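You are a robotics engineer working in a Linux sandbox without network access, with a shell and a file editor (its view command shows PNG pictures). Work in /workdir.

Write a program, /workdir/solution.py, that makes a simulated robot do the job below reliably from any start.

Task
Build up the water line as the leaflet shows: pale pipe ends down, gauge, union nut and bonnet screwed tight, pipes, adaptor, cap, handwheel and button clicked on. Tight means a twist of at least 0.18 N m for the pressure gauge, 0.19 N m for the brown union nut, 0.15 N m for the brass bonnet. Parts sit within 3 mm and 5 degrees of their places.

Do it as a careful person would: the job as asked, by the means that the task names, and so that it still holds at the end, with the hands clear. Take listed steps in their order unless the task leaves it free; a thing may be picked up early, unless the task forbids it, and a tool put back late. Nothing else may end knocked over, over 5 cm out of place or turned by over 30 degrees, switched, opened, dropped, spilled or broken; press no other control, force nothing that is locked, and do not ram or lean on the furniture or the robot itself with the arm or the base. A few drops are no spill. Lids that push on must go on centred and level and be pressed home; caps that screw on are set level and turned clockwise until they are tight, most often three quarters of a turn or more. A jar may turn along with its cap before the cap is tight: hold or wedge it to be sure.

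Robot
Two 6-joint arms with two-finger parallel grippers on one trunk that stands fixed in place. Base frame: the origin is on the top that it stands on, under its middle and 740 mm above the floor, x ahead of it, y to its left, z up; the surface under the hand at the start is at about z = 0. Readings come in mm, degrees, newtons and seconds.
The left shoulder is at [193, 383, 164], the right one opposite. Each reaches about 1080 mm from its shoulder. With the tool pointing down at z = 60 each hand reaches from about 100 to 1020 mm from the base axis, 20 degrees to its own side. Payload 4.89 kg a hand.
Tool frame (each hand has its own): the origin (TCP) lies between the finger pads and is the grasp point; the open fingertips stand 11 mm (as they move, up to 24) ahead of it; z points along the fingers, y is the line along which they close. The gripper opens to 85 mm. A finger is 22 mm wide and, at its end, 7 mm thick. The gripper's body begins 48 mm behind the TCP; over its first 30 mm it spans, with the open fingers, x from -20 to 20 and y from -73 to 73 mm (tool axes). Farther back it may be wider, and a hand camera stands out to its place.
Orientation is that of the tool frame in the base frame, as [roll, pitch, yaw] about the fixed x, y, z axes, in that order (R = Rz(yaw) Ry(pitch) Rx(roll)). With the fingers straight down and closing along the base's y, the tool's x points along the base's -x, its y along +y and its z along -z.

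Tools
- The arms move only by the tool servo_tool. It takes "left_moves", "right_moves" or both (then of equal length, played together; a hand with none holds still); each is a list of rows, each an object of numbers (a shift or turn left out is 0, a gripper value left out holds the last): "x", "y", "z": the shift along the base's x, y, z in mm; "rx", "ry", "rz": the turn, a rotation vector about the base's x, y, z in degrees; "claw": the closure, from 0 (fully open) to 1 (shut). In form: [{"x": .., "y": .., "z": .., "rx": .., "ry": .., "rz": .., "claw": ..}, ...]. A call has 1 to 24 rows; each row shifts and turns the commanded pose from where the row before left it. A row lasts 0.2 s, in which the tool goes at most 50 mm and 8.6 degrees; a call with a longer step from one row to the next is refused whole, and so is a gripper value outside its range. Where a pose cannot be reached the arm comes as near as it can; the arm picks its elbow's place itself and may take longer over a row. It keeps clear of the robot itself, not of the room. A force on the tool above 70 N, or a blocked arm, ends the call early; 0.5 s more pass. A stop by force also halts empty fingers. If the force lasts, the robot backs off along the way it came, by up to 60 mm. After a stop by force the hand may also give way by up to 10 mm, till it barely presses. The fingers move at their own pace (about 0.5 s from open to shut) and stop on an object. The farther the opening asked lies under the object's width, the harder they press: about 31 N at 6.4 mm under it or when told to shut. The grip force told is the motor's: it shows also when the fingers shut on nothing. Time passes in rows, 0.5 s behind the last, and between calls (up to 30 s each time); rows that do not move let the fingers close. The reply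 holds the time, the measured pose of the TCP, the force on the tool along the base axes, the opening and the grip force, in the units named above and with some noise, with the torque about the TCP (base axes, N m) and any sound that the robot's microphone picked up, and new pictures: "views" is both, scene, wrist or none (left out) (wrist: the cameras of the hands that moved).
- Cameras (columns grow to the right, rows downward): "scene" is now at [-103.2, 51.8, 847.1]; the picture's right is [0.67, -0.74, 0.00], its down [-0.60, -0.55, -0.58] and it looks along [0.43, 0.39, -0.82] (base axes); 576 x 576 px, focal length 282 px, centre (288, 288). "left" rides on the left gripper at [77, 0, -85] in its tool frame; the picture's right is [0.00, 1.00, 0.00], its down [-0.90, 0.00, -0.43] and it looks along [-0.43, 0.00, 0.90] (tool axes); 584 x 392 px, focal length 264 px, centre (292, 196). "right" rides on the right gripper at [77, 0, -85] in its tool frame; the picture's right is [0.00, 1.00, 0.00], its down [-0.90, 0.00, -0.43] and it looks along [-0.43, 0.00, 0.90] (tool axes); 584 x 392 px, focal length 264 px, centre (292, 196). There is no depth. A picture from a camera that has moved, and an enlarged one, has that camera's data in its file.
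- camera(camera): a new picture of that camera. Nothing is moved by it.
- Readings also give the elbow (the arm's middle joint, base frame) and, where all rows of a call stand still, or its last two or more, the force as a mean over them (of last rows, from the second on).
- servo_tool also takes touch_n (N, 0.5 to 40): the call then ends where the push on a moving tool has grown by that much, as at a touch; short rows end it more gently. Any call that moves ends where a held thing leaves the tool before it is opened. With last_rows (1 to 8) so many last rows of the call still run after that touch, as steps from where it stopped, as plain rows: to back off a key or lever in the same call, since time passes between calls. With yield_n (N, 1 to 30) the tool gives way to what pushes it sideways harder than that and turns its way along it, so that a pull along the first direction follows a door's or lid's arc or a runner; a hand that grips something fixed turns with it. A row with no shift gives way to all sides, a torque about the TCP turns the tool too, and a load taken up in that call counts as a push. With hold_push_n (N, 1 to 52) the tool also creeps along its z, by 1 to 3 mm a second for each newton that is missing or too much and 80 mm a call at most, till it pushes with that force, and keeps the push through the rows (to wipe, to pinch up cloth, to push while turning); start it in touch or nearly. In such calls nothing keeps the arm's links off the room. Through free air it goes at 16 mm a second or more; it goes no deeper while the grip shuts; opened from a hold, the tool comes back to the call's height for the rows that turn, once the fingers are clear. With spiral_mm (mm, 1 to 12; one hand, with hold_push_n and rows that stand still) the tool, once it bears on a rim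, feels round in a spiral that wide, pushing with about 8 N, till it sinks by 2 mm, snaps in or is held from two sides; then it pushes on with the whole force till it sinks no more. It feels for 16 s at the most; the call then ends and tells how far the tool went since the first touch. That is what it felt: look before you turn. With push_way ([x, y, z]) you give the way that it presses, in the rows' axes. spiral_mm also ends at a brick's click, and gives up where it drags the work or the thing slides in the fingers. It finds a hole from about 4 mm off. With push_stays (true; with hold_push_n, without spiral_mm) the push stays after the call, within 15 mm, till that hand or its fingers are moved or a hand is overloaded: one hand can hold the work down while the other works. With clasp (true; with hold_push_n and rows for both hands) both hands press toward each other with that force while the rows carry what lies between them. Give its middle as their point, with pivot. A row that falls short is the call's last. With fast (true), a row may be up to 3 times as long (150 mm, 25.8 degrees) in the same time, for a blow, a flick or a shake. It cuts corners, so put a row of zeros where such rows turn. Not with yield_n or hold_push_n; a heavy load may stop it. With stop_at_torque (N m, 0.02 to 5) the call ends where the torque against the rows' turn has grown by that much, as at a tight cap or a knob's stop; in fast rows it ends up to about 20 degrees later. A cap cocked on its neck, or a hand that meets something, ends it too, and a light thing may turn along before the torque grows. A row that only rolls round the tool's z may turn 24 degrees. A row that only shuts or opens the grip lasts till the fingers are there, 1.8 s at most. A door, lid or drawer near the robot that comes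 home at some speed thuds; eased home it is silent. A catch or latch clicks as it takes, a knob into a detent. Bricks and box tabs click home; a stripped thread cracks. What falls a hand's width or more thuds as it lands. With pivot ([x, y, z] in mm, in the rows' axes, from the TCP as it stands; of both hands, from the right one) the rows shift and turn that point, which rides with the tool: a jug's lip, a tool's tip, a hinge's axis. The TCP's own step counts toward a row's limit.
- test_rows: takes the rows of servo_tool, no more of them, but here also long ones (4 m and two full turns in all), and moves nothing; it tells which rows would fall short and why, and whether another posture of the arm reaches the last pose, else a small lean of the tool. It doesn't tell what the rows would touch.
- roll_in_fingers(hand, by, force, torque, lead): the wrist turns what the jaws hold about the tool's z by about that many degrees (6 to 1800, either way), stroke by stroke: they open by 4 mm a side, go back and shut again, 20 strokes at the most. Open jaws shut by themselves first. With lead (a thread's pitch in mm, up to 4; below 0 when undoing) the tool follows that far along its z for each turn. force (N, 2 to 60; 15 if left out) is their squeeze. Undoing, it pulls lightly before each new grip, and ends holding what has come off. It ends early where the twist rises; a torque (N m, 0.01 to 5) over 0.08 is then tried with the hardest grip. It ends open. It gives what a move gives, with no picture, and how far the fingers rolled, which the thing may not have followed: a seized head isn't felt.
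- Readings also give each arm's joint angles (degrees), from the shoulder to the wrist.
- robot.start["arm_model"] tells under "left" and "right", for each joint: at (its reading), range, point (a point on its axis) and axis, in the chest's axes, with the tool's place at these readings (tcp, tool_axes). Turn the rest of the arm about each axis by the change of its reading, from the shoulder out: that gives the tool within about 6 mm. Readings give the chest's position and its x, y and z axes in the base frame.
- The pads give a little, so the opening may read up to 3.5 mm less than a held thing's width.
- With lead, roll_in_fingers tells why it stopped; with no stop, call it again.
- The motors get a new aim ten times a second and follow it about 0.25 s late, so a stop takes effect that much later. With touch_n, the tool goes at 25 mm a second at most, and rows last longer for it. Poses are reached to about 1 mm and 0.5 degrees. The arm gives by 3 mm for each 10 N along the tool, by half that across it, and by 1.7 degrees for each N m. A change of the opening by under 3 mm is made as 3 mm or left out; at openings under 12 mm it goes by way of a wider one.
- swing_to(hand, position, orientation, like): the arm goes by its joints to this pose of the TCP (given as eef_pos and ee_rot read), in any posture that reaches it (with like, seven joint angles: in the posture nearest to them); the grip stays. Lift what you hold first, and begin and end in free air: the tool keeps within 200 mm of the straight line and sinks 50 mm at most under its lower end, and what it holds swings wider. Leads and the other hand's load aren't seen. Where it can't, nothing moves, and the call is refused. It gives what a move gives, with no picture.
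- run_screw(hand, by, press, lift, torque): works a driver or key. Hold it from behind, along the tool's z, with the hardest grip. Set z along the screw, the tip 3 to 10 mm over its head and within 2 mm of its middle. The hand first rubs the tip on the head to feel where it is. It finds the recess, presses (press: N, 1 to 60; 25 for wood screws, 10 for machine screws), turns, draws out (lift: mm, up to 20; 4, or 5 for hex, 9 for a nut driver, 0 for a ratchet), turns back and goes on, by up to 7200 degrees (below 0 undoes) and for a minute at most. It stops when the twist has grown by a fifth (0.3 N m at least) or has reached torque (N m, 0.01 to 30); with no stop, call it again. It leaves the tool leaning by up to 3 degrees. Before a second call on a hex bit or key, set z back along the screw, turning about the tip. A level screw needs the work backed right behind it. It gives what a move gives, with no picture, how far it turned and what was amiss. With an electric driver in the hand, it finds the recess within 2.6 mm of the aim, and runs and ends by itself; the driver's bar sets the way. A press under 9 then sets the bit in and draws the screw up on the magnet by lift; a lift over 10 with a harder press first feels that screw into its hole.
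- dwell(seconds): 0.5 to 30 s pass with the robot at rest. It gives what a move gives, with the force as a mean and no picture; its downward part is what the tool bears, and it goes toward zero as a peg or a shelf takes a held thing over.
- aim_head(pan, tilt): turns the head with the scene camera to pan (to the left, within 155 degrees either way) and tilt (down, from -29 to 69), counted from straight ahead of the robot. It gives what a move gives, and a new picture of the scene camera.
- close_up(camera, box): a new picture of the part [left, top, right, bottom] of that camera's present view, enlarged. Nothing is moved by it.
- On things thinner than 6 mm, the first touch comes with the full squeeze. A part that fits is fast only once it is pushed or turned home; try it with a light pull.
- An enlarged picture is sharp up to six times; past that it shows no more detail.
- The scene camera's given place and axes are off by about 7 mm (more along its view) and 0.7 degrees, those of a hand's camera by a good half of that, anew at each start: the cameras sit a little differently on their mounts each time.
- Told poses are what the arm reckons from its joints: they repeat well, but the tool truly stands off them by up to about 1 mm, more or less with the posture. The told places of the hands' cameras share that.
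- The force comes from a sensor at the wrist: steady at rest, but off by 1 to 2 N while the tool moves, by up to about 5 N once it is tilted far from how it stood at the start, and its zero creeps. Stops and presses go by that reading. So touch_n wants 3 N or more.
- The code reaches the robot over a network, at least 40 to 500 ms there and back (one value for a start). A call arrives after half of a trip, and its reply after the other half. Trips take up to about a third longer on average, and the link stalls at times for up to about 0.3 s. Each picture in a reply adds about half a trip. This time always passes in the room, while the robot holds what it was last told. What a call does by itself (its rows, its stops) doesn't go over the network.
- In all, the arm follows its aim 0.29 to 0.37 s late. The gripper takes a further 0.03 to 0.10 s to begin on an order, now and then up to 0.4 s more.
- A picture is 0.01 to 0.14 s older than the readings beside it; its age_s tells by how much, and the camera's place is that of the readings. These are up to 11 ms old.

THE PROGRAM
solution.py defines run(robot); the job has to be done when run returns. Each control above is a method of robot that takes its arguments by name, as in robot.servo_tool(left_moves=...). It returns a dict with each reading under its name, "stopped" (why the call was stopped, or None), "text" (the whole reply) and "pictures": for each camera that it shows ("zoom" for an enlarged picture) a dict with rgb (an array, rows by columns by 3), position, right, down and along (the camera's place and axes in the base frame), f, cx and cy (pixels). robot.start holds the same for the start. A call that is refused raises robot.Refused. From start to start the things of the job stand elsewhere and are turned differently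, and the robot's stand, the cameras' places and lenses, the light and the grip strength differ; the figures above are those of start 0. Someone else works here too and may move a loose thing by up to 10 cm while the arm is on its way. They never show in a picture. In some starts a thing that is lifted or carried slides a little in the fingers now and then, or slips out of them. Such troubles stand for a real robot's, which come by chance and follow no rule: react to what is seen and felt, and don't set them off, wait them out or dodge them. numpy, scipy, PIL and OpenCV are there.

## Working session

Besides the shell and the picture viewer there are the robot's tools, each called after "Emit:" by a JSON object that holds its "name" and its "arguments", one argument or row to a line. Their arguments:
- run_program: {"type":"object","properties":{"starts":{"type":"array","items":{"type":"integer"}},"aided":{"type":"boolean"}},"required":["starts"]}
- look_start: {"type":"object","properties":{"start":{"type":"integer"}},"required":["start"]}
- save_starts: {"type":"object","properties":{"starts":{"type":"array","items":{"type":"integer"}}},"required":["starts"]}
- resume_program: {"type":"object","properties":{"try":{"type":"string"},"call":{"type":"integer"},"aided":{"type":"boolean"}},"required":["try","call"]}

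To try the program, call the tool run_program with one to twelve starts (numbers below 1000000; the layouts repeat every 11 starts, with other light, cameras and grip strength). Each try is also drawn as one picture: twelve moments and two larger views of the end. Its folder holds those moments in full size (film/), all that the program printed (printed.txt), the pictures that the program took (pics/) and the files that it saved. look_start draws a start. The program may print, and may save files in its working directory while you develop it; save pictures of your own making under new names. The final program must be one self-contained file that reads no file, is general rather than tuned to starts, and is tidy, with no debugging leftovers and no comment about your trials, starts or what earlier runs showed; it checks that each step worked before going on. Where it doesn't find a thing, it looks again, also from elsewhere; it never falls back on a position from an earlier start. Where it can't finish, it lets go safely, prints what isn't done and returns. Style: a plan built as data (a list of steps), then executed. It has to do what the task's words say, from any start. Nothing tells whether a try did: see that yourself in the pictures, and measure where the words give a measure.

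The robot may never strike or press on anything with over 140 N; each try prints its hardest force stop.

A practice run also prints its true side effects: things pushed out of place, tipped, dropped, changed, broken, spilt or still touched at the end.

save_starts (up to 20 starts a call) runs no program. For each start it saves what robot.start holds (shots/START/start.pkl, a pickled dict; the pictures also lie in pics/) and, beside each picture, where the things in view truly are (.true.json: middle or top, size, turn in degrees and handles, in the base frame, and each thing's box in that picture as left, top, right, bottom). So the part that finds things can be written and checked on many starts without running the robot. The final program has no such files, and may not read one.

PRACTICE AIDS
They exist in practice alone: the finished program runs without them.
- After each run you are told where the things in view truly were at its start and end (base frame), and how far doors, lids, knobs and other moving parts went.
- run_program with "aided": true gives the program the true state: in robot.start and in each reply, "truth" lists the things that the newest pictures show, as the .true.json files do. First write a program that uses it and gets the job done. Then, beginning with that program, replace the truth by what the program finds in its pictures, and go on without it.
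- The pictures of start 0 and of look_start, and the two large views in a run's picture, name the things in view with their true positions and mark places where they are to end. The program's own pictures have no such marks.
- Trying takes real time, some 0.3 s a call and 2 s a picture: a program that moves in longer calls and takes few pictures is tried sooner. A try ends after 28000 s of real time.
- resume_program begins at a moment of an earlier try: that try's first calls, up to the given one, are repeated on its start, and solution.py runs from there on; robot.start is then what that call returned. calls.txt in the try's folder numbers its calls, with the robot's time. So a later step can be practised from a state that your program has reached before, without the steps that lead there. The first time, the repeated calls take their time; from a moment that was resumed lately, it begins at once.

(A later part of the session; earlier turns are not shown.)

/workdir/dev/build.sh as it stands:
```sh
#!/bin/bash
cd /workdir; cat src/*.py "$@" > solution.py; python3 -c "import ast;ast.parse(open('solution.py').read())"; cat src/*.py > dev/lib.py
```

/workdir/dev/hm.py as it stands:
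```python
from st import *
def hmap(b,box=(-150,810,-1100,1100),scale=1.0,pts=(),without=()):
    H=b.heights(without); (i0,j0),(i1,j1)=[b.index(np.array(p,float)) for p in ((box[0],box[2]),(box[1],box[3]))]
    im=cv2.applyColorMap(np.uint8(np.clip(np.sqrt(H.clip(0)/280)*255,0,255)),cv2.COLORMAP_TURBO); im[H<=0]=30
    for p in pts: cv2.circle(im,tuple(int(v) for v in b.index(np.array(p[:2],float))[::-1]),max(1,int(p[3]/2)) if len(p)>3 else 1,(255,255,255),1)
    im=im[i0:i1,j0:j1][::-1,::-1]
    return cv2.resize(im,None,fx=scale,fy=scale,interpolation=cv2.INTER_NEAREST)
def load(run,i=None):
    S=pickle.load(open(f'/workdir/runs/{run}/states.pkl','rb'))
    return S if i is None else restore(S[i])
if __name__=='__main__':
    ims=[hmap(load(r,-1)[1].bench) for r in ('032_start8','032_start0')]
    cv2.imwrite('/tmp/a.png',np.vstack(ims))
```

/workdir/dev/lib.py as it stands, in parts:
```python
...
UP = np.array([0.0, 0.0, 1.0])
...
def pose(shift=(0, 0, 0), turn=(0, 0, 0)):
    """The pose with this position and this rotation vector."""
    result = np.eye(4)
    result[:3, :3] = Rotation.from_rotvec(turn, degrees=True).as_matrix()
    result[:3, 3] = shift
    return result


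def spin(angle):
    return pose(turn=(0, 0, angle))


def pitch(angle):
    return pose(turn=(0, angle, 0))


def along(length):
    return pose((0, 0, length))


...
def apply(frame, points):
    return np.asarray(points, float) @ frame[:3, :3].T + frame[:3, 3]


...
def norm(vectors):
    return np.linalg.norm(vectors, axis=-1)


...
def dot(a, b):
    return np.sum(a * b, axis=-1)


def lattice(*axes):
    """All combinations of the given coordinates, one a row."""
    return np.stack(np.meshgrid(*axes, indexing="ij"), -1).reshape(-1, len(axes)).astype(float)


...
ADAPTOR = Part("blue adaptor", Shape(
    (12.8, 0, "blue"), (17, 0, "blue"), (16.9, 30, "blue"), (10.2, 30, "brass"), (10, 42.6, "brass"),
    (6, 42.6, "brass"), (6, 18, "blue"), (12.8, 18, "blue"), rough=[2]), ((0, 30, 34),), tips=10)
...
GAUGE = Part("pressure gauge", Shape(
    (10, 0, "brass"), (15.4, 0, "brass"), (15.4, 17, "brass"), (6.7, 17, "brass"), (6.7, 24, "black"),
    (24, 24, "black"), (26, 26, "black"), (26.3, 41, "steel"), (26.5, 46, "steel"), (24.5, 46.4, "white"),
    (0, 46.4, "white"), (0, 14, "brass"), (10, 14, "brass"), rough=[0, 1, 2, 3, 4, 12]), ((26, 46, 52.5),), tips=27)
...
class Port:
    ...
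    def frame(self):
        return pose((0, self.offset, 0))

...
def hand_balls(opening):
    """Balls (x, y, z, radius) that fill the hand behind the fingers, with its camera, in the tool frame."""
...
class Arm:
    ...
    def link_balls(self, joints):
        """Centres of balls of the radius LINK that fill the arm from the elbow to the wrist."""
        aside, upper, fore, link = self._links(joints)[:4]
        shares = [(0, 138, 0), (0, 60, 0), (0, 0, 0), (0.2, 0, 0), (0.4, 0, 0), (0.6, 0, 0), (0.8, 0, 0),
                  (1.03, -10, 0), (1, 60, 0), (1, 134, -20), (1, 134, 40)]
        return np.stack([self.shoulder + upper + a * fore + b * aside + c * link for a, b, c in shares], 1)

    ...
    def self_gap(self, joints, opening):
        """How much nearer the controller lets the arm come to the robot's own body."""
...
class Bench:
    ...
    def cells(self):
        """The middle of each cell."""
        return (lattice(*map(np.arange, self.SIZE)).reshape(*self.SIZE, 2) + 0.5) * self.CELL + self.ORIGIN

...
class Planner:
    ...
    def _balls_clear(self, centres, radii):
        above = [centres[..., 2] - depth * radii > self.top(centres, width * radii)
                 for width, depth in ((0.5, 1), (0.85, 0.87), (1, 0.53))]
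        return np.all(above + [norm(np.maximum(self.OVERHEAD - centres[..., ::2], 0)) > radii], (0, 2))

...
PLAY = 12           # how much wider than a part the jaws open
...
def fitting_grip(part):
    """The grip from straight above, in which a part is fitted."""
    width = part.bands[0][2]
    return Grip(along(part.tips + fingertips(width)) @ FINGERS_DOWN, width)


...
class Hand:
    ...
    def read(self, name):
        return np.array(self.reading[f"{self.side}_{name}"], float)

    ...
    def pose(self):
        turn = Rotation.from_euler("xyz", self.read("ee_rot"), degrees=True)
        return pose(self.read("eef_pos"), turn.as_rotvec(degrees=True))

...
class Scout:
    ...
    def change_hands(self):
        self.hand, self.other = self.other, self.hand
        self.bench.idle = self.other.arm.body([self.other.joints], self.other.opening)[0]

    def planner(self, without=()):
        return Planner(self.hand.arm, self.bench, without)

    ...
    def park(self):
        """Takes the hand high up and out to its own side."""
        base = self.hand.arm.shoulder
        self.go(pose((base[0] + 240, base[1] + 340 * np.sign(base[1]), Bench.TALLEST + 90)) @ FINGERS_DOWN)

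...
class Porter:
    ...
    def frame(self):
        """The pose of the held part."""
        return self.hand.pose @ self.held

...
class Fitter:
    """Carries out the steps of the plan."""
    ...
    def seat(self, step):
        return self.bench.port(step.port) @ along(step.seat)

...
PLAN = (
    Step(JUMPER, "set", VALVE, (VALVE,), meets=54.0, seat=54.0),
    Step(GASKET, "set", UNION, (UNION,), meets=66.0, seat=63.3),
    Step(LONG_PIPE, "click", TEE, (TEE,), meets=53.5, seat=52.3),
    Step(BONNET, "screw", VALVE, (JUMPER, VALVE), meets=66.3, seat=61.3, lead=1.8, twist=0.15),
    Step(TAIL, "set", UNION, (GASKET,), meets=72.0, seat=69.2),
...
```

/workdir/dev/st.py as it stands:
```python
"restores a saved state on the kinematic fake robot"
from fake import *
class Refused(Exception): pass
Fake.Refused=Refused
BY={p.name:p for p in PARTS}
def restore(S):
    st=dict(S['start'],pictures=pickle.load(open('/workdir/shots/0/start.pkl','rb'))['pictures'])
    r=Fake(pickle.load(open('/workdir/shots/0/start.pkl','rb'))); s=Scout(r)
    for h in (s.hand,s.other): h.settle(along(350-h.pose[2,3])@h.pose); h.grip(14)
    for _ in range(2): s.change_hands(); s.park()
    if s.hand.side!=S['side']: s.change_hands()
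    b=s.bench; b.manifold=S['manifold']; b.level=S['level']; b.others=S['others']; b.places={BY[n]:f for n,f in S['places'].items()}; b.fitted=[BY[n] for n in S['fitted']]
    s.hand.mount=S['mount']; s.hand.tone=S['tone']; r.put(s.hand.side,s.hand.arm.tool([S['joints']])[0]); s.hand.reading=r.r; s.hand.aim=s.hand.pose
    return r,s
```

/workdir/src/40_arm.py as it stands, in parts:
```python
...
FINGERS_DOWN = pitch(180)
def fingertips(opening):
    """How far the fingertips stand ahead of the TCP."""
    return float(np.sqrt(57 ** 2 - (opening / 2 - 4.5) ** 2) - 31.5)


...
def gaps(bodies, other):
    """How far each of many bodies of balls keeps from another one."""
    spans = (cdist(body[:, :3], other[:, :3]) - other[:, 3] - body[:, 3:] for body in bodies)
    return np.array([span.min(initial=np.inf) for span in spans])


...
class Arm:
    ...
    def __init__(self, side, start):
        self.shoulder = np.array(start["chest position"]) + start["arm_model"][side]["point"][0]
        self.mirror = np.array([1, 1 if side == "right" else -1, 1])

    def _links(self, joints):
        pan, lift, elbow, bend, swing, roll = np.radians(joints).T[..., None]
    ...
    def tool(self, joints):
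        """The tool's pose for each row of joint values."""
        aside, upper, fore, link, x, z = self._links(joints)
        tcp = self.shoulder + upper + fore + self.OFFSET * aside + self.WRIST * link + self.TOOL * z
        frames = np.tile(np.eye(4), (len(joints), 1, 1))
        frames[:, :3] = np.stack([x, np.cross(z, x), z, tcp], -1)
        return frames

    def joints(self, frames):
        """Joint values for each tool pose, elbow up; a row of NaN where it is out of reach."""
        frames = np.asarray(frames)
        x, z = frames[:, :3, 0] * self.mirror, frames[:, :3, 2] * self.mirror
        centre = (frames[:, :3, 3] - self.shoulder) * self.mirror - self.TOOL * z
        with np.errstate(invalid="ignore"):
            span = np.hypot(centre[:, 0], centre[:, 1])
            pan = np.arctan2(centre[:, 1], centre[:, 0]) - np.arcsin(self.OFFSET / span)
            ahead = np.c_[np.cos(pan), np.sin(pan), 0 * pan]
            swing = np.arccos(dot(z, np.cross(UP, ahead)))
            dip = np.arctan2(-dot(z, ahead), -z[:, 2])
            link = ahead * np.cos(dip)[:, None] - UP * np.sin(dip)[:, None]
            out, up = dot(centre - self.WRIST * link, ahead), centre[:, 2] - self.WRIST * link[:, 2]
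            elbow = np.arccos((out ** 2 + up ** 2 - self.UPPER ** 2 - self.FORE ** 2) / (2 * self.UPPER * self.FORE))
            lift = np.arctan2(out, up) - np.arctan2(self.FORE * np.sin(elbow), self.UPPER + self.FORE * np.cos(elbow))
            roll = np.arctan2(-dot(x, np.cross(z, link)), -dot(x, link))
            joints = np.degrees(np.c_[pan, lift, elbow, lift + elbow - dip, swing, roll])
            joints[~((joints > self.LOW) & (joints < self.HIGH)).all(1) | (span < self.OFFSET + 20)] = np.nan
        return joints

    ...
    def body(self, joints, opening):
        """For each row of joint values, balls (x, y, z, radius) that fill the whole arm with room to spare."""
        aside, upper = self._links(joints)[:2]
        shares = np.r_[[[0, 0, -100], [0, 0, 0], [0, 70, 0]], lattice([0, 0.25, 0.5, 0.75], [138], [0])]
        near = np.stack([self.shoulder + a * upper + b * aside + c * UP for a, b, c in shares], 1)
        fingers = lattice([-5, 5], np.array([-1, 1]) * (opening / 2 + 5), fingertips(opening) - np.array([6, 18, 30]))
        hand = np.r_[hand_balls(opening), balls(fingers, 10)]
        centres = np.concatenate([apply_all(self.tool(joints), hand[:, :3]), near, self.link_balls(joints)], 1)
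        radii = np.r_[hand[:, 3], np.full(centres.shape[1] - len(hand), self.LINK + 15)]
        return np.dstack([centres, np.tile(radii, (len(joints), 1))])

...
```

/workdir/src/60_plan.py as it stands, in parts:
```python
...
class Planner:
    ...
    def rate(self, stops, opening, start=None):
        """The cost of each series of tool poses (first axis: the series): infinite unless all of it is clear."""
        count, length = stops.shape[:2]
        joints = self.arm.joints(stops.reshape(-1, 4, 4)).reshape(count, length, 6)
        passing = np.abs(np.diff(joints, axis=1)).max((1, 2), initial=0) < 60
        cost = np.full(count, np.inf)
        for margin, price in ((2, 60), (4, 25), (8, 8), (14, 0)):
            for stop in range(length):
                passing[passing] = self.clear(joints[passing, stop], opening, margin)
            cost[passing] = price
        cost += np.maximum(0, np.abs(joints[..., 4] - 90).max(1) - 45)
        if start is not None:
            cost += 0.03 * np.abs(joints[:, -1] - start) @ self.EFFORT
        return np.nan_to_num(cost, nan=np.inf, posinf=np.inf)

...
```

```bash
cd /workdir; python3 - <<'E'
import pickle
s=pickle.load(open('shots/0/start.pkl','rb'))
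for k in ('left','right'): print(s['arm_model'][k]['range'],s['arm_model'][k]['at'])
p='src/40_arm.py'; s=open(p).read()
s=s.replace('''        self.mirror = np.array([1, 1 if side == "right" else -1, 1])
''','''        self.mirror = np.array([1, 1 if side == "right" else -1, 1])
        self.wrist = 1      # the sign of the fifth joint; at -1 the wrist stands over a hand that points ahead
''')
s=s.replace('''            swing = np.arccos(dot(z, np.cross(UP, ahead)))
            dip = np.arctan2(-dot(z, ahead), -z[:, 2])
''','''            swing = self.wrist * np.arccos(dot(z, np.cross(UP, ahead)))
            dip = np.arctan2(-self.wrist * dot(z, ahead), -self.wrist * z[:, 2])
''')
s=s.replace('''            joints[~((joints > self.LOW) & (joints < self.HIGH)).all(1) | (span < self.OFFSET + 20)] = np.nan
''','''            values = joints * [1, 1, 1, 1, self.wrist, 1]
            joints[~((values > self.LOW) & (values < self.HIGH)).all(1) | (span < self.OFFSET + 20)] = np.nan
''')
open(p,'w').write(s)
p='src/60_plan.py'; s=open(p).read()
s=s.replace("np.abs(joints[..., 4] - 90).max(1) - 45)","np.abs(np.abs(joints[..., 4]) - 90).max(1) - 45)")
open(p,'w').write(s)
E
dev/build.sh dev/d0.py; cd dev; cat > f4.py <<'E'
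from hm import *
for run in ('032_start0','032_start8','032_start5','032_start1'):
  for wrist in (1,-1):
    r,s=load(run,0); f=Fitter(s); b=s.bench
    for step in PLAN:
        b.places[step.part]=f.seat(step)
        if step.part is GAUGE: break
    r.put(s.hand.side,s.hand.arm.tool([[0,0,80,80,90,0.]])[0]); s.hand.reading=r.r; s.hand.aim=s.hand.pose
    s.park(); s.change_hands(); s.hand.arm.wrist=wrist
    hand=s.hand; low,high,width=ADAPTOR.bands[0]
    column = [part for part, frame in b.places.items() if norm(frame[:2, 3] - f.seat(step)[:2, 3]) < 6]
    middle = pose(apply(b.places[ADAPTOR], 12 * UP)); L=lattice(np.arange(0, 360, 5), [-1, 1], [60, 67, 75, 82, 90])
    tools = np.array([middle @ spin(heading) @ FINGERS_DOWN @ pitch(side * angle) @ along(11 - fingertips(width)) for heading, side, angle in L])
    P=s.planner(column)
    stops = tools[:, None] @ np.array([along(-back) for back in (0, 30, 60)])
    c=P.rate(stops,46); J=hand.arm.joints(tools); ok=np.isfinite(J[:,0]); assert np.abs(hand.arm.tool(J[ok])-tools[ok]).max()<1e-6
    grip = fitting_grip(GAUGE); turner=s.other.arm
    turning = turner.joints([f.seat(step) @ spin(turn) @ grip.frame for turn in range(0, 360, 30)])
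    turning = turner.body(turning[np.isfinite(turning[:, 0])], grip.width + PLAY)
    out=[]
    for i in np.flatnonzero(np.isfinite(c)):
        g=gaps(turning, hand.arm.body(J[[i]], width)[0]); room=np.median(g)
        if room>5: out.append((c[i]-3*min(room,20),i,g))
    print(run,wrist,np.isfinite(c).sum(),len(out))
    for k,i,g in sorted(out,key=lambda o:o[0])[:4]: print('  ',L[i],tools[i][:3,2].round(2),c[i].round(),J[i].round(),g.round())
E
python3 f4.py
```

```text
[[-170.0, 170.0], [-95.0, 112.0], [0.0, 0.0], [2.0, 164.0], [-66.0, 273.0], [-170.0, 170.0], [-175.0, 175.0]] [-74.29, -11.35, 0.0, 110.49, 99.18, 89.98, -74.32]
[[-170.0, 170.0], [-95.0, 112.0], [0.0, 0.0], [2.0, 164.0], [-66.0, 273.0], [-170.0, 170.0], [-175.0, 175.0]] [39.52, 20.51, 0.0, 77.5, 98.02, 90.0, 39.5]
032_start0 1 0 0
032_start0 -1 0 0
032_start8 1 6 1
   [215.  -1.  67.] [-0.75 -0.53 -0.39] 39.0 [  33.   35.   88.   81.   31. -136.] [13. 20. 15. 10.  7.  8. 13. 20. 15. 10.  7.  8.]
032_start8 -1 58 27
   [115.   1.  82.] [ 0.42 -0.9  -0.14] 0.0 [ 46.  20. 119.  41. -71.  -3.] [16. 15. 21. 24. 28. 23. 16. 15. 21. 24. 28. 23.]
   [115.   1.  90.] [ 0.42 -0.91 -0.  ] 0.0 [ 46.  23. 123.  56. -71.  -0.] [28. 29. 27. 28. 32. 27. 28. 29. 27. 28. 32. 27.]
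   [120.   1.  82.] [ 0.5  -0.86 -0.14] 0.0 [ 49.  20. 119.  41. -79.  -2.] [18. 15. 18. 23. 30. 23. 18. 15. 18. 23. 28. 23.]
   [120.   1.  90.] [ 0.5  -0.87 -0.  ] 0.0 [ 49.  23. 123.  56. -79.  -0.] [27. 29. 27. 28. 34. 28. 27. 29. 27. 28. 34. 28.]
032_start5 1 0 0
032_start5 -1 0 0
032_start1 1 10 1
   [215.  -1.  67.] [-0.75 -0.53 -0.39] 39.0 [  33.   35.   88.   81.   31. -136.] [13. 20. 15. 10.  7.  8. 13. 20. 15. 10.  7.  8.]
032_start1 -1 67 27
   [110.   1.  82.] [ 0.34 -0.93 -0.14] 0.0 [ 43.  20. 119.  40. -63.  -4.] [15. 15. 23. 25. 27. 23. 15. 15. 23. 25. 27. 23.]
   [115.   1.  82.] [ 0.42 -0.9  -0.14] 0.0 [ 46.  20. 119.  41. -71.  -3.] [16. 15. 21. 24. 28. 23. 16. 15. 21. 24. 28. 23.]
   [115.   1.  90.] [ 0.42 -0.91 -0.  ] 0.0 [ 46.  23. 123.  56. -71.  -0.] [28. 29. 27. 28. 32. 27. 28. 29. 27. 28. 32. 27.]
   [120.   1.  82.] [ 0.5  -0.86 -0.14] 0.0 [ 49.  20. 119.  41. -79.  -2.] [18. 15. 18. 23. 30. 23. 18. 15. 18. 23. 28. 23.]
```

```bash
cd /workdir/dev; cat > f5.py <<'E'
from hm import *
import sys
ims=[]
for run in ('032_start0','032_start5'):
  for wrist in (-1,):
    r,s=load(run,0); f=Fitter(s); b=s.bench
    for step in PLAN:
        b.places[step.part]=f.seat(step)
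        if step.part is GAUGE: break
    r.put(s.hand.side,s.hand.arm.tool([[0,0,80,80,90,0.]])[0]); s.hand.reading=r.r; s.hand.aim=s.hand.pose
    s.park(); s.change_hands(); s.hand.arm.wrist=wrist
    hand=s.hand; low,high,width=ADAPTOR.bands[0]
    column = [part for part, frame in b.places.items() if norm(frame[:2, 3] - f.seat(step)[:2, 3]) < 6]
    middle = pose(apply(b.places[ADAPTOR], 12 * UP)); L=lattice(np.arange(0, 360, 10), [-1, 1], [60, 75, 90])
    tools = np.array([middle @ spin(heading) @ FINGERS_DOWN @ pitch(side * angle) @ along(11 - fingertips(width)) for heading, side, angle in L])
    P=s.planner(column); J=hand.arm.joints(tools); ims.append(hmap(b,(-150,810,-600,900),1))
    print(run)
    for i in np.flatnonzero(np.isfinite(J[:,0])):
        B=hand.arm.link_balls(J[[i]])[0]; bad=[k for k in range(len(B)) if not P._balls_clear(B[None,k:k+1],np.array(74))[0]]
        H=hand_balls(46); Hc=apply(tools[i],H[:,:3]); hb=[k for k in range(len(H)) if not P._balls_clear(Hc[None,k:k+1],H[k:k+1,3]+2)[0]]
        print(L[i],tools[i][:3,2].round(2),'cam up' if tools[i][2,0]>0 else 'cam dn',J[i].round()[:5],hand.arm.self_gap(J[[i]],46).round(),gaps(hand.arm.body(J[[i]],46),b.idle).round(),[(k,*B[k].round().astype(int).tolist()) for k in bad][:2],[Hc[k].round().astype(int).tolist() for k in hb][:2])
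cv2.imwrite('/tmp/a.png',np.hstack(ims))
E
python3 f5.py
```

```text
032_start0
[30. -1. 75.] [ 0.84  0.48 -0.26] cam dn [  79.   71.   22.  -20. -136.] [-11.] [-136.] [(0, 4, 0, 305), (1, 80, -15, 305)] []
[40. -1. 75.] [ 0.74  0.62 -0.26] cam dn [  76.   60.   42.   -6. -125.] [7.] [-132.] [] []
[50. -1. 60.] [ 0.56  0.66 -0.5 ] cam dn [  72.   62.   31.  -29. -109.] [32.] [-143.] [] []
[90. -1. 60.] [ 0.    0.87 -0.5 ] cam dn [ 60.  58.  39. -27. -64.] [104.] [-50.] [] []
[100.  -1.  60.] [-0.15  0.85 -0.5 ] cam dn [ 58.  64.  28. -36. -54.] [112.] [-35.] [] []
[100.  -1.  75.] [-0.17  0.95 -0.26] cam dn [ 56.  55.  52.  -3. -48.] [121.] [-34.] [] [[324, 350, 93], [300, 346, 93]]
[110.  -1.  75.] [-0.33  0.91 -0.26] cam dn [ 54.  62.  39. -15. -37.] [129.] [-20.] [(7, 523, 198, 284)] [[322, 349, 93], [323, 344, 74]]
[200.   1.  90.] [ 0.94  0.34 -0.  ] cam up [  81.   72.   27.    9. -151.] [-28.] [-132.] [(0, -13, 1, 295), (1, 64, -11, 295)] []
[210.   1.  75.] [ 0.84  0.48 -0.26] cam up [  79.   71.   22.  -20. -136.] [-11.] [-136.] [(0, 4, 0, 305), (1, 80, -15, 305)] []
[210.   1.  90.] [ 0.87  0.5  -0.  ] cam up [  79.   63.   46.   19. -139.] [-13.] [-116.] [] []
[220.   1.  75.] [ 0.74  0.62 -0.26] cam up [  76.   60.   42.   -6. -125.] [7.] [-132.] [] []
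[220.   1.  90.] [ 0.77  0.64 -0.  ] cam up [  77.   57.   57.   25. -127.] [7.] [-98.] [] []
[230.   1.  60.] [ 0.56  0.66 -0.5 ] cam up [  72.   62.   31.  -29. -109.] [32.] [-143.] [] []
[230.   1.  75.] [ 0.62  0.74 -0.26] cam up [  73.   54.   53.    1. -112.] [29.] [-111.] [] []
[230.   1.  90.] [ 0.64  0.77 -0.  ] cam up [  73.   53.   65.   29. -113.] [28.] [-94.] [] []
[240.   1.  60.] [ 0.43  0.75 -0.5 ] cam up [ 69.  57.  40. -23. -98.] [51.] [-150.] [] []
[240.   1.  75.] [ 0.48  0.84 -0.26] cam up [ 70.  51.  60.   5. -99.] [50.] [-98.] [] []
[240.   1.  90.] [ 0.5   0.87 -0.  ] cam up [  70.   51.   71.   31. -100.] [50.] [-80.] [] [[246, 372, 87]]
[250.   1.  60.] [ 0.3   0.81 -0.5 ] cam up [ 66.  55.  44. -21. -87.] [71.] [-111.] [] []
[250.   1.  75.] [ 0.33  0.91 -0.26] cam up [ 66.  49.  63.   7. -86.] [72.] [-76.] [] [[261, 359, 117]]
[250.   1.  90.] [ 0.34  0.94 -0.  ] cam up [ 66.  49.  73.  33. -86.] [72.] [-63.] [] [[248, 354, 130], [244, 372, 87]]
[260.   1.  60.] [ 0.15  0.85 -0.5 ] cam up [ 63.  56.  43. -22. -75.] [92.] [-69.] [] []
[260.   1.  75.] [ 0.17  0.95 -0.26] cam up [ 62.  50.  62.   6. -73.] [93.] [-64.] [] [[261, 359, 117], [280, 355, 117]]
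[260.   1.  90.] [ 0.17  0.98 -0.  ] cam up [ 62.  49.  74.  33. -72.] [94.] [-57.] [] [[269, 348, 130], [264, 319, 130]]
[270.   1.  60.] [ 0.    0.87 -0.5 ] cam up [ 60.  58.  39. -27. -64.] [104.] [-50.] [] []
[270.   1.  75.] [ 0.    0.97 -0.26] cam up [ 59.  51.  59.   3. -60.] [114.] [-50.] [] [[280, 355, 117], [300, 355, 117]]
[270.   1.  90.] [ 0.  1. -0.] cam up [ 59.  50.  71.  31. -59.] [116.] [-44.] [] [[290, 347, 130], [290, 317, 130]]
[280.   1.  60.] [-0.15  0.85 -0.5 ] cam up [ 58.  64.  28. -36. -54.] [112.] [-35.] [] []
[280.   1.  75.] [-0.17  0.95 -0.26] cam up [ 56.  55.  52.  -3. -48.] [121.] [-34.] [] [[300, 355, 117], [320, 359, 117]]
[280.   1.  90.] [-0.17  0.98 -0.  ] cam up [ 56.  53.  66.  29. -46.] [124.] [-28.] [] [[312, 348, 130], [317, 319, 130]]
[290.   1.  75.] [-0.33  0.91 -0.26] cam up [ 54.  62.  39. -15. -37.] [129.] [-20.] [(7, 523, 198, 284)] [[320, 359, 117]]
[290.   1.  90.] [-0.34  0.94 -0.  ] cam up [ 53.  57.  58.  25. -33.] [132.] [-16.] [(7, 499, 152, 226)] [[333, 354, 130], [318, 366, 87]]
[300.   1.  90.] [-0.5   0.87 -0.  ] cam up [ 52.  62.  47.  19. -22.] [139.] [-7.] [(7, 538, 168, 227), (8, 476, 203, 230)] [[335, 372, 87]]
032_start5
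[90. -1. 75.] [ 0.    0.97 -0.26] cam dn [ 58.  63.  37.  -8. -59.] [111.] [5.] [(3, 304, -35, 344)] [[352, 395, 93], [328, 395, 93]]
[100.  -1.  75.] [-0.17  0.95 -0.26] cam dn [ 55.  70.  23. -18. -47.] [122.] [23.] [(2, 289, -92, 309), (3, 334, -28, 305)] [[373, 399, 93], [350, 395, 93]]
[210.   1.  90.] [ 0.87  0.5  -0.  ] cam up [  76.   76.   19.    5. -136.] [8.] [-145.] [(0, 23, 13, 267), (1, 99, -5, 267)] []
[220.   1.  90.] [ 0.77  0.64 -0.  ] cam up [  74.   66.   39.   15. -124.] [23.] [-130.] [(0, 36, -7, 333), (1, 111, -29, 333)] []
[230.   1.  75.] [ 0.62  0.74 -0.26] cam up [  71.   65.   32.   -9. -110.] [46.] [-156.] [(0, 58, -9, 340)] []
[230.   1.  90.] [ 0.64  0.77 -0.  ] cam up [  71.   61.   49.   20. -111.] [42.] [-135.] [] []
[240.   1.  75.] [ 0.48  0.84 -0.26] cam up [ 67.  61.  40.  -4. -97.] [66.] [-119.] [] []
[240.   1.  90.] [ 0.5   0.87 -0.  ] cam up [ 67.  58.  55.  23. -97.] [64.] [-106.] [] [[295, 421, 88]]
[250.   1.  75.] [ 0.33  0.91 -0.26] cam up [ 64.  59.  44.  -2. -84.] [88.] [-78.] [] [[310, 408, 117]]
[250.   1.  90.] [ 0.34  0.94 -0.  ] cam up [ 64.  57.  58.  25. -84.] [86.] [-69.] [] [[298, 403, 131], [294, 422, 88]]
[260.   1.  75.] [ 0.17  0.95 -0.26] cam up [ 61.  60.  42.  -3. -71.] [100.] [-36.] [] [[310, 408, 117], [330, 405, 117]]
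[260.   1.  90.] [ 0.17  0.98 -0.  ] cam up [ 60.  57.  57.  24. -70.] [103.] [-31.] [] [[319, 398, 131], [313, 368, 131]]
[270.   1.  75.] [ 0.    0.97 -0.26] cam up [ 58.  63.  37.  -8. -59.] [111.] [5.] [(3, 304, -35, 344)] [[330, 405, 117], [350, 405, 117]]
[270.   1.  90.] [ 0.  1. -0.] cam up [ 57.  59.  53.  23. -57.] [114.] [8.] [(3, 296, -52, 351)] [[340, 396, 131], [340, 366, 131]]
[280.   1.  75.] [-0.17  0.95 -0.26] cam up [ 55.  70.  23. -18. -47.] [122.] [23.] [(2, 289, -92, 309), (3, 334, -28, 305)] [[350, 405, 117], [370, 408, 117]]
[280.   1.  90.] [-0.17  0.98 -0.  ] cam up [ 55.  63.  46.  19. -45.] [125.] [25.] [(3, 322, -51, 333), (4, 365, 9, 307)] [[361, 398, 131], [367, 368, 131]]
[290.   1.  90.] [-0.34  0.94 -0.  ] cam up [ 53.  69.  34.  13. -33.] [135.] [41.] [(1, 254, -69, 318), (2, 301, -105, 318)] [[382, 403, 131], [367, 415, 88]]
```

```bash
cd /workdir; sed -i 's/self.LINK + 15)/self.LINK + 8)/' src/40_arm.py; dev/build.sh dev/d0.py; cd dev; cat > f4.py <<'E'
from hm import *
for run,sh in (('032_start0',0),('032_start8',0),('032_start8',-50),('032_start5',0),('032_start5',-100)):
  for wrist in (1,-1):
    r,s=load(run,0); f=Fitter(s); b=s.bench
    if sh:
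        d=np.array([-50 if sh==-50 else 0,sh,0]); b.manifold=pose(d)@b.manifold; b.others=np.roll(b.others,d[:2]//2,(0,1))
    b.places={}
    for step in PLAN:
        b.places[step.part]=f.seat(step)
        if step.part is GAUGE: break
    m=(b.cells[...,0]<b.manifold[0,3]+150)&(b.cells[...,0]>20); b.others=np.where(m,np.minimum(b.others,80),b.others)
    grip = fitting_grip(GAUGE); turner=s.hand.arm
    r.put(s.hand.side,along(100)@f.seat(step)@grip.frame); s.hand.reading=r.r; s.hand.aim=s.hand.pose
    s.change_hands(); s.hand.arm.wrist=wrist
    hand=s.hand; low,high,width=ADAPTOR.bands[0]
    column = [part for part, frame in b.places.items() if norm(frame[:2, 3] - f.seat(step)[:2, 3]) < 6]
    middle = pose(apply(b.places[ADAPTOR], 12 * UP)); L=lattice(np.arange(0, 360, 5), [-1, 1], [60, 64,68, 72,76, 82, 90])
    tools = np.array([middle @ spin(heading) @ FINGERS_DOWN @ pitch(side * angle) @ along(11 - fingertips(width)) for heading, side, angle in L])
    P=s.planner(column)
    stops = tools[:, None] @ np.array([along(-back) for back in (0, 30, 60)])
    c=P.rate(stops,46); J=hand.arm.joints(tools); ok=np.isfinite(J[:,0]); assert np.abs(hand.arm.tool(J[ok])-tools[ok]).max()<1e-6
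    turning = turner.joints([f.seat(step) @ spin(turn) @ grip.frame for turn in range(0, 360, 30)])
    turning = turner.body(turning[np.isfinite(turning[:, 0])], grip.width + PLAY)
    out=[]
    for i in np.flatnonzero(np.isfinite(c)):
        g=gaps(turning, hand.arm.body(J[[i]], width)[0]); room=np.median(g)
        if room>0: out.append((c[i]-3*min(room,20),i,g))
    print(run,b.manifold[:2,3].round(),wrist,np.isfinite(c).sum(),len(out))
    for k,i,g in sorted(out,key=lambda o:o[0])[:4]: print('  ',L[i],tools[i][:3,2].round(2),c[i].round(),J[i].round(),g.round())
E
python3 f4.py
```

```text
032_start0 [291. 375.] 1 6 1
   [105.  -1.  60.] [-0.22  0.84 -0.5 ] 25.0 [ 56.  54.  73. 175.  50. -30.] [-7. -7.  6. 12. 12.  6. -7. -7.  6. 12. 12.  6.]
032_start0 [291. 375.] -1 4 0
032_start8 [ 340. -275.] 1 42 24
   [285.  -1.  60.] [ 0.22 -0.84 -0.5 ] 0.0 [ 43.  29. 126. 211.  62. -18.] [-7. -7.  6. 12. 12.  6. -7. -7.  6. 12. 12.  6.]
   [250.  -1.  68.] [-0.32 -0.87 -0.37] 22.0 [ 31.  32. 119. 177.  25. -62.] [ 9. 14. 19. 16. 12.  9.  9. 14. 19. 16. 12.  9.]
   [260.  -1.  64.] [-0.16 -0.89 -0.44] 14.0 [ 34.  31. 122. 192.  35. -45.] [ 1.  9. 14. 17. 11.  1.  1.  9. 14. 17. 11.  1.]
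   [275.  -1.  60.] [ 0.08 -0.86 -0.5 ] 0.0 [ 39.  29. 125. 204.  51. -28.] [-7. -5.  9. 16. 10. -1. -7. -5.  9. 16. 10. -1.]
032_start8 [ 340. -275.] -1 104 65
   [105.   1.  82.] [ 0.26 -0.96 -0.14] 0.0 [ 40.  21. 118.  39. -56.  -6.] [15. 15. 23. 26. 26. 23. 15. 15. 23. 26. 26. 23.]
   [110.   1.  82.] [ 0.34 -0.93 -0.14] 0.0 [ 43.  20. 119.  40. -63.  -4.] [15. 15. 23. 25. 27. 23. 15. 15. 23. 25. 27. 23.]
   [110.   1.  90.] [ 0.34 -0.94 -0.  ] 0.0 [ 43.  23. 123.  56. -63.  -0.] [28. 28. 27. 29. 31. 27. 28. 28. 27. 29. 31. 27.]
   [115.   1.  82.] [ 0.42 -0.9  -0.14] 0.0 [ 46.  20. 119.  41. -71.  -3.] [16. 15. 21. 24. 28. 23. 16. 15. 21. 24. 28. 23.]
032_start8 [ 290. -325.] 1 27 16
   [285.  -1.  60.] [ 0.22 -0.84 -0.5 ] 0.0 [ 52.  32. 122. 212.  70. -12.] [-7. -7.  6. 12. 12.  6. -7. -7.  6. 12. 12.  6.]
   [265.  -1.  60.] [-0.08 -0.86 -0.5 ] 1.0 [ 44.  31. 120. 198.  48. -31.] [-7. -0. 10. 16.  9. -6. -7. -0. 10. 16.  9. -6.]
   [315.  -1.  60.] [ 0.61 -0.61 -0.5 ] 8.0 [ 66.  34. 117. 209. 108.  11.] [ 6. -7. -7.  6. 12. 12.  6. -7. -7.  6. 12. 12.]
   [290.  -1.  60.] [ 0.3  -0.81 -0.5 ] 8.0 [ 54.  32. 122. 213.  76.  -8.] [-7. -6.  3. 11. 14.  8. -7. -6.  3. 11. 14.  8.]
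032_start8 [ 290. -325.] -1 91 52
   [100.   1.  82.] [ 0.17 -0.98 -0.14] 0.0 [ 48.  24. 113.  38. -58.  -5.] [15. 15. 23. 27. 25. 23. 15. 15. 23. 27. 25. 23.]
   [105.   1.  82.] [ 0.26 -0.96 -0.14] 0.0 [ 50.  23. 114.  39. -65.  -4.] [15. 15. 23. 26. 26. 23. 15. 15. 23. 26. 26. 23.]
   [110.   1.  82.] [ 0.34 -0.93 -0.14] 0.0 [ 53.  23. 115.  39. -73.  -2.] [15. 15. 23. 25. 27. 23. 15. 15. 23. 25. 27. 23.]
   [110.   1.  90.] [ 0.34 -0.94 -0.  ] 0.0 [ 53.  25. 119.  54. -73.  -0.] [28. 28. 27. 29. 31. 27. 28. 28. 27. 29. 31. 27.]
032_start5 [340. 424.] 1 13 5
   [110.  -1.  60.] [-0.3   0.81 -0.5 ] 11.0 [ 55.  63.  53. 160.  45. -36.] [-7. -6.  3. 11. 14.  8. -7. -6.  3. 11. 14.  8.]
   [110.  -1.  64.] [-0.31  0.84 -0.44] 31.0 [ 54.  64.  53. 166.  42. -33.] [ 1.  1.  9. 14. 17. 11.  1.  1.  9. 14. 17. 11.]
   [105.  -1.  60.] [-0.22  0.84 -0.5 ] 25.0 [ 55.  62.  56. 166.  49. -30.] [-7. -7.  6. 12. 12.  6. -7. -7.  6. 12. 12.  6.]
   [115.  -1.  60.] [-0.37  0.78 -0.5 ] 31.0 [ 54.  64.  50. 154.  41. -42.] [-5. -7. -0. 10. 16.  9. -5. -7. -0. 10. 16.  9.]
032_start5 [340. 424.] -1 7 0
032_start5 [340. 324.] 1 34 18
   [115.  -1.  60.] [-0.37  0.78 -0.5 ] 9.0 [ 49.  51.  75. 162.  38. -48.] [-5. -7. -0. 10. 16.  9. -5. -0. 10. 16.  9.]
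   [115.  -1.  64.] [-0.38  0.81 -0.44] 21.0 [ 49.  53.  76. 168.  35. -45.] [ 2.  1.  6. 13. 18. 11.  2.  6. 13. 18. 11.]
   [120.  -1.  64.] [-0.45  0.78 -0.44] 24.0 [ 48.  53.  73. 159.  31. -53.] [ 4.  1.  4. 12. 20. 12.  4.  4. 12. 20. 12.]
   [110.  -1.  60.] [-0.3   0.81 -0.5 ] 14.0 [ 50.  50.  78. 169.  41. -41.] [-7. -6.  3. 11. 14.  8. -7.  3. 11. 14.  8.]
032_start5 [340. 324.] -1 28 7
   [245.   1.  72.] [ 0.4   0.86 -0.31] 8.0 [ 62.  45.  68.   6. -87.  -1.] [-2. 17.  7.  9.  3. -3. -2. 18. 18.  3. -3.]
   [275.   1.  68.] [-0.08  0.92 -0.37] 8.0 [ 52.  52.  55. -12. -51. -19.] [-12. -11.  10.   1.   2.  -6. -12.  10.  11.  11.  -6.]
   [265.   1.  68.] [ 0.08  0.92 -0.37] 8.0 [ 55.  48.  62.  -5. -62. -12.] [-12.  -6.   2.   1.  10. -11. -12.  11.  11.  10. -11.]
   [260.   1.  68.] [ 0.16  0.91 -0.37] 8.0 [ 57.  47.  63.  -3. -68.  -9.] [-11.  -2.   0.   1.   6. -12. -11.  11.  11.   6. -12.]
```

```bash
cd /workdir; ls; ls src dev; wc -l src/*.py
```

```text
dev
lst.py
pics
runs
shots
solution.py
src
start0
dev:
build.sh
cal0.py
col.npy
d0.py
draw.py
e1.py
e2.py
e3.py
e4.py
f1.py
f2.py
f3.py
f4.py
f5.py
fake.py
fitself.py
fitself2.py
grid.py
gt.pkl
hm.py
kin0.py
lib.py
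mont.py
mount5.npy
refine.py
s1.py
s2.py
s3.py
shapes.py
show.py
st.py
t1.py
t2.py
t3.py
t4.py
t5.py
v0.py
v1.py
v10.py
v11.py
v2.py
v3.py
v4.py
v5.py
v6.py
v7.py
v8.py
v9.py
x0.py
x1.py

src:
10_head.py
20_shape.py
30_data.py
40_arm.py
50_view.py
60_plan.py
62_chart.py
65_grip.py
70_hand.py
75_scout.py
80_carry.py
85_fit.py
90_plan.py
   126 src/10_head.py
   184 src/20_shape.py
   111 src/30_data.py
   146 src/40_arm.py
   227 src/50_view.py
   192 src/60_plan.py
   107 src/62_chart.py
    63 src/65_grip.py
   141 src/70_hand.py
   219 src/75_scout.py
   168 src/80_carry.py
   240 src/85_fit.py
    49 src/90_plan.py
  1973 total
```

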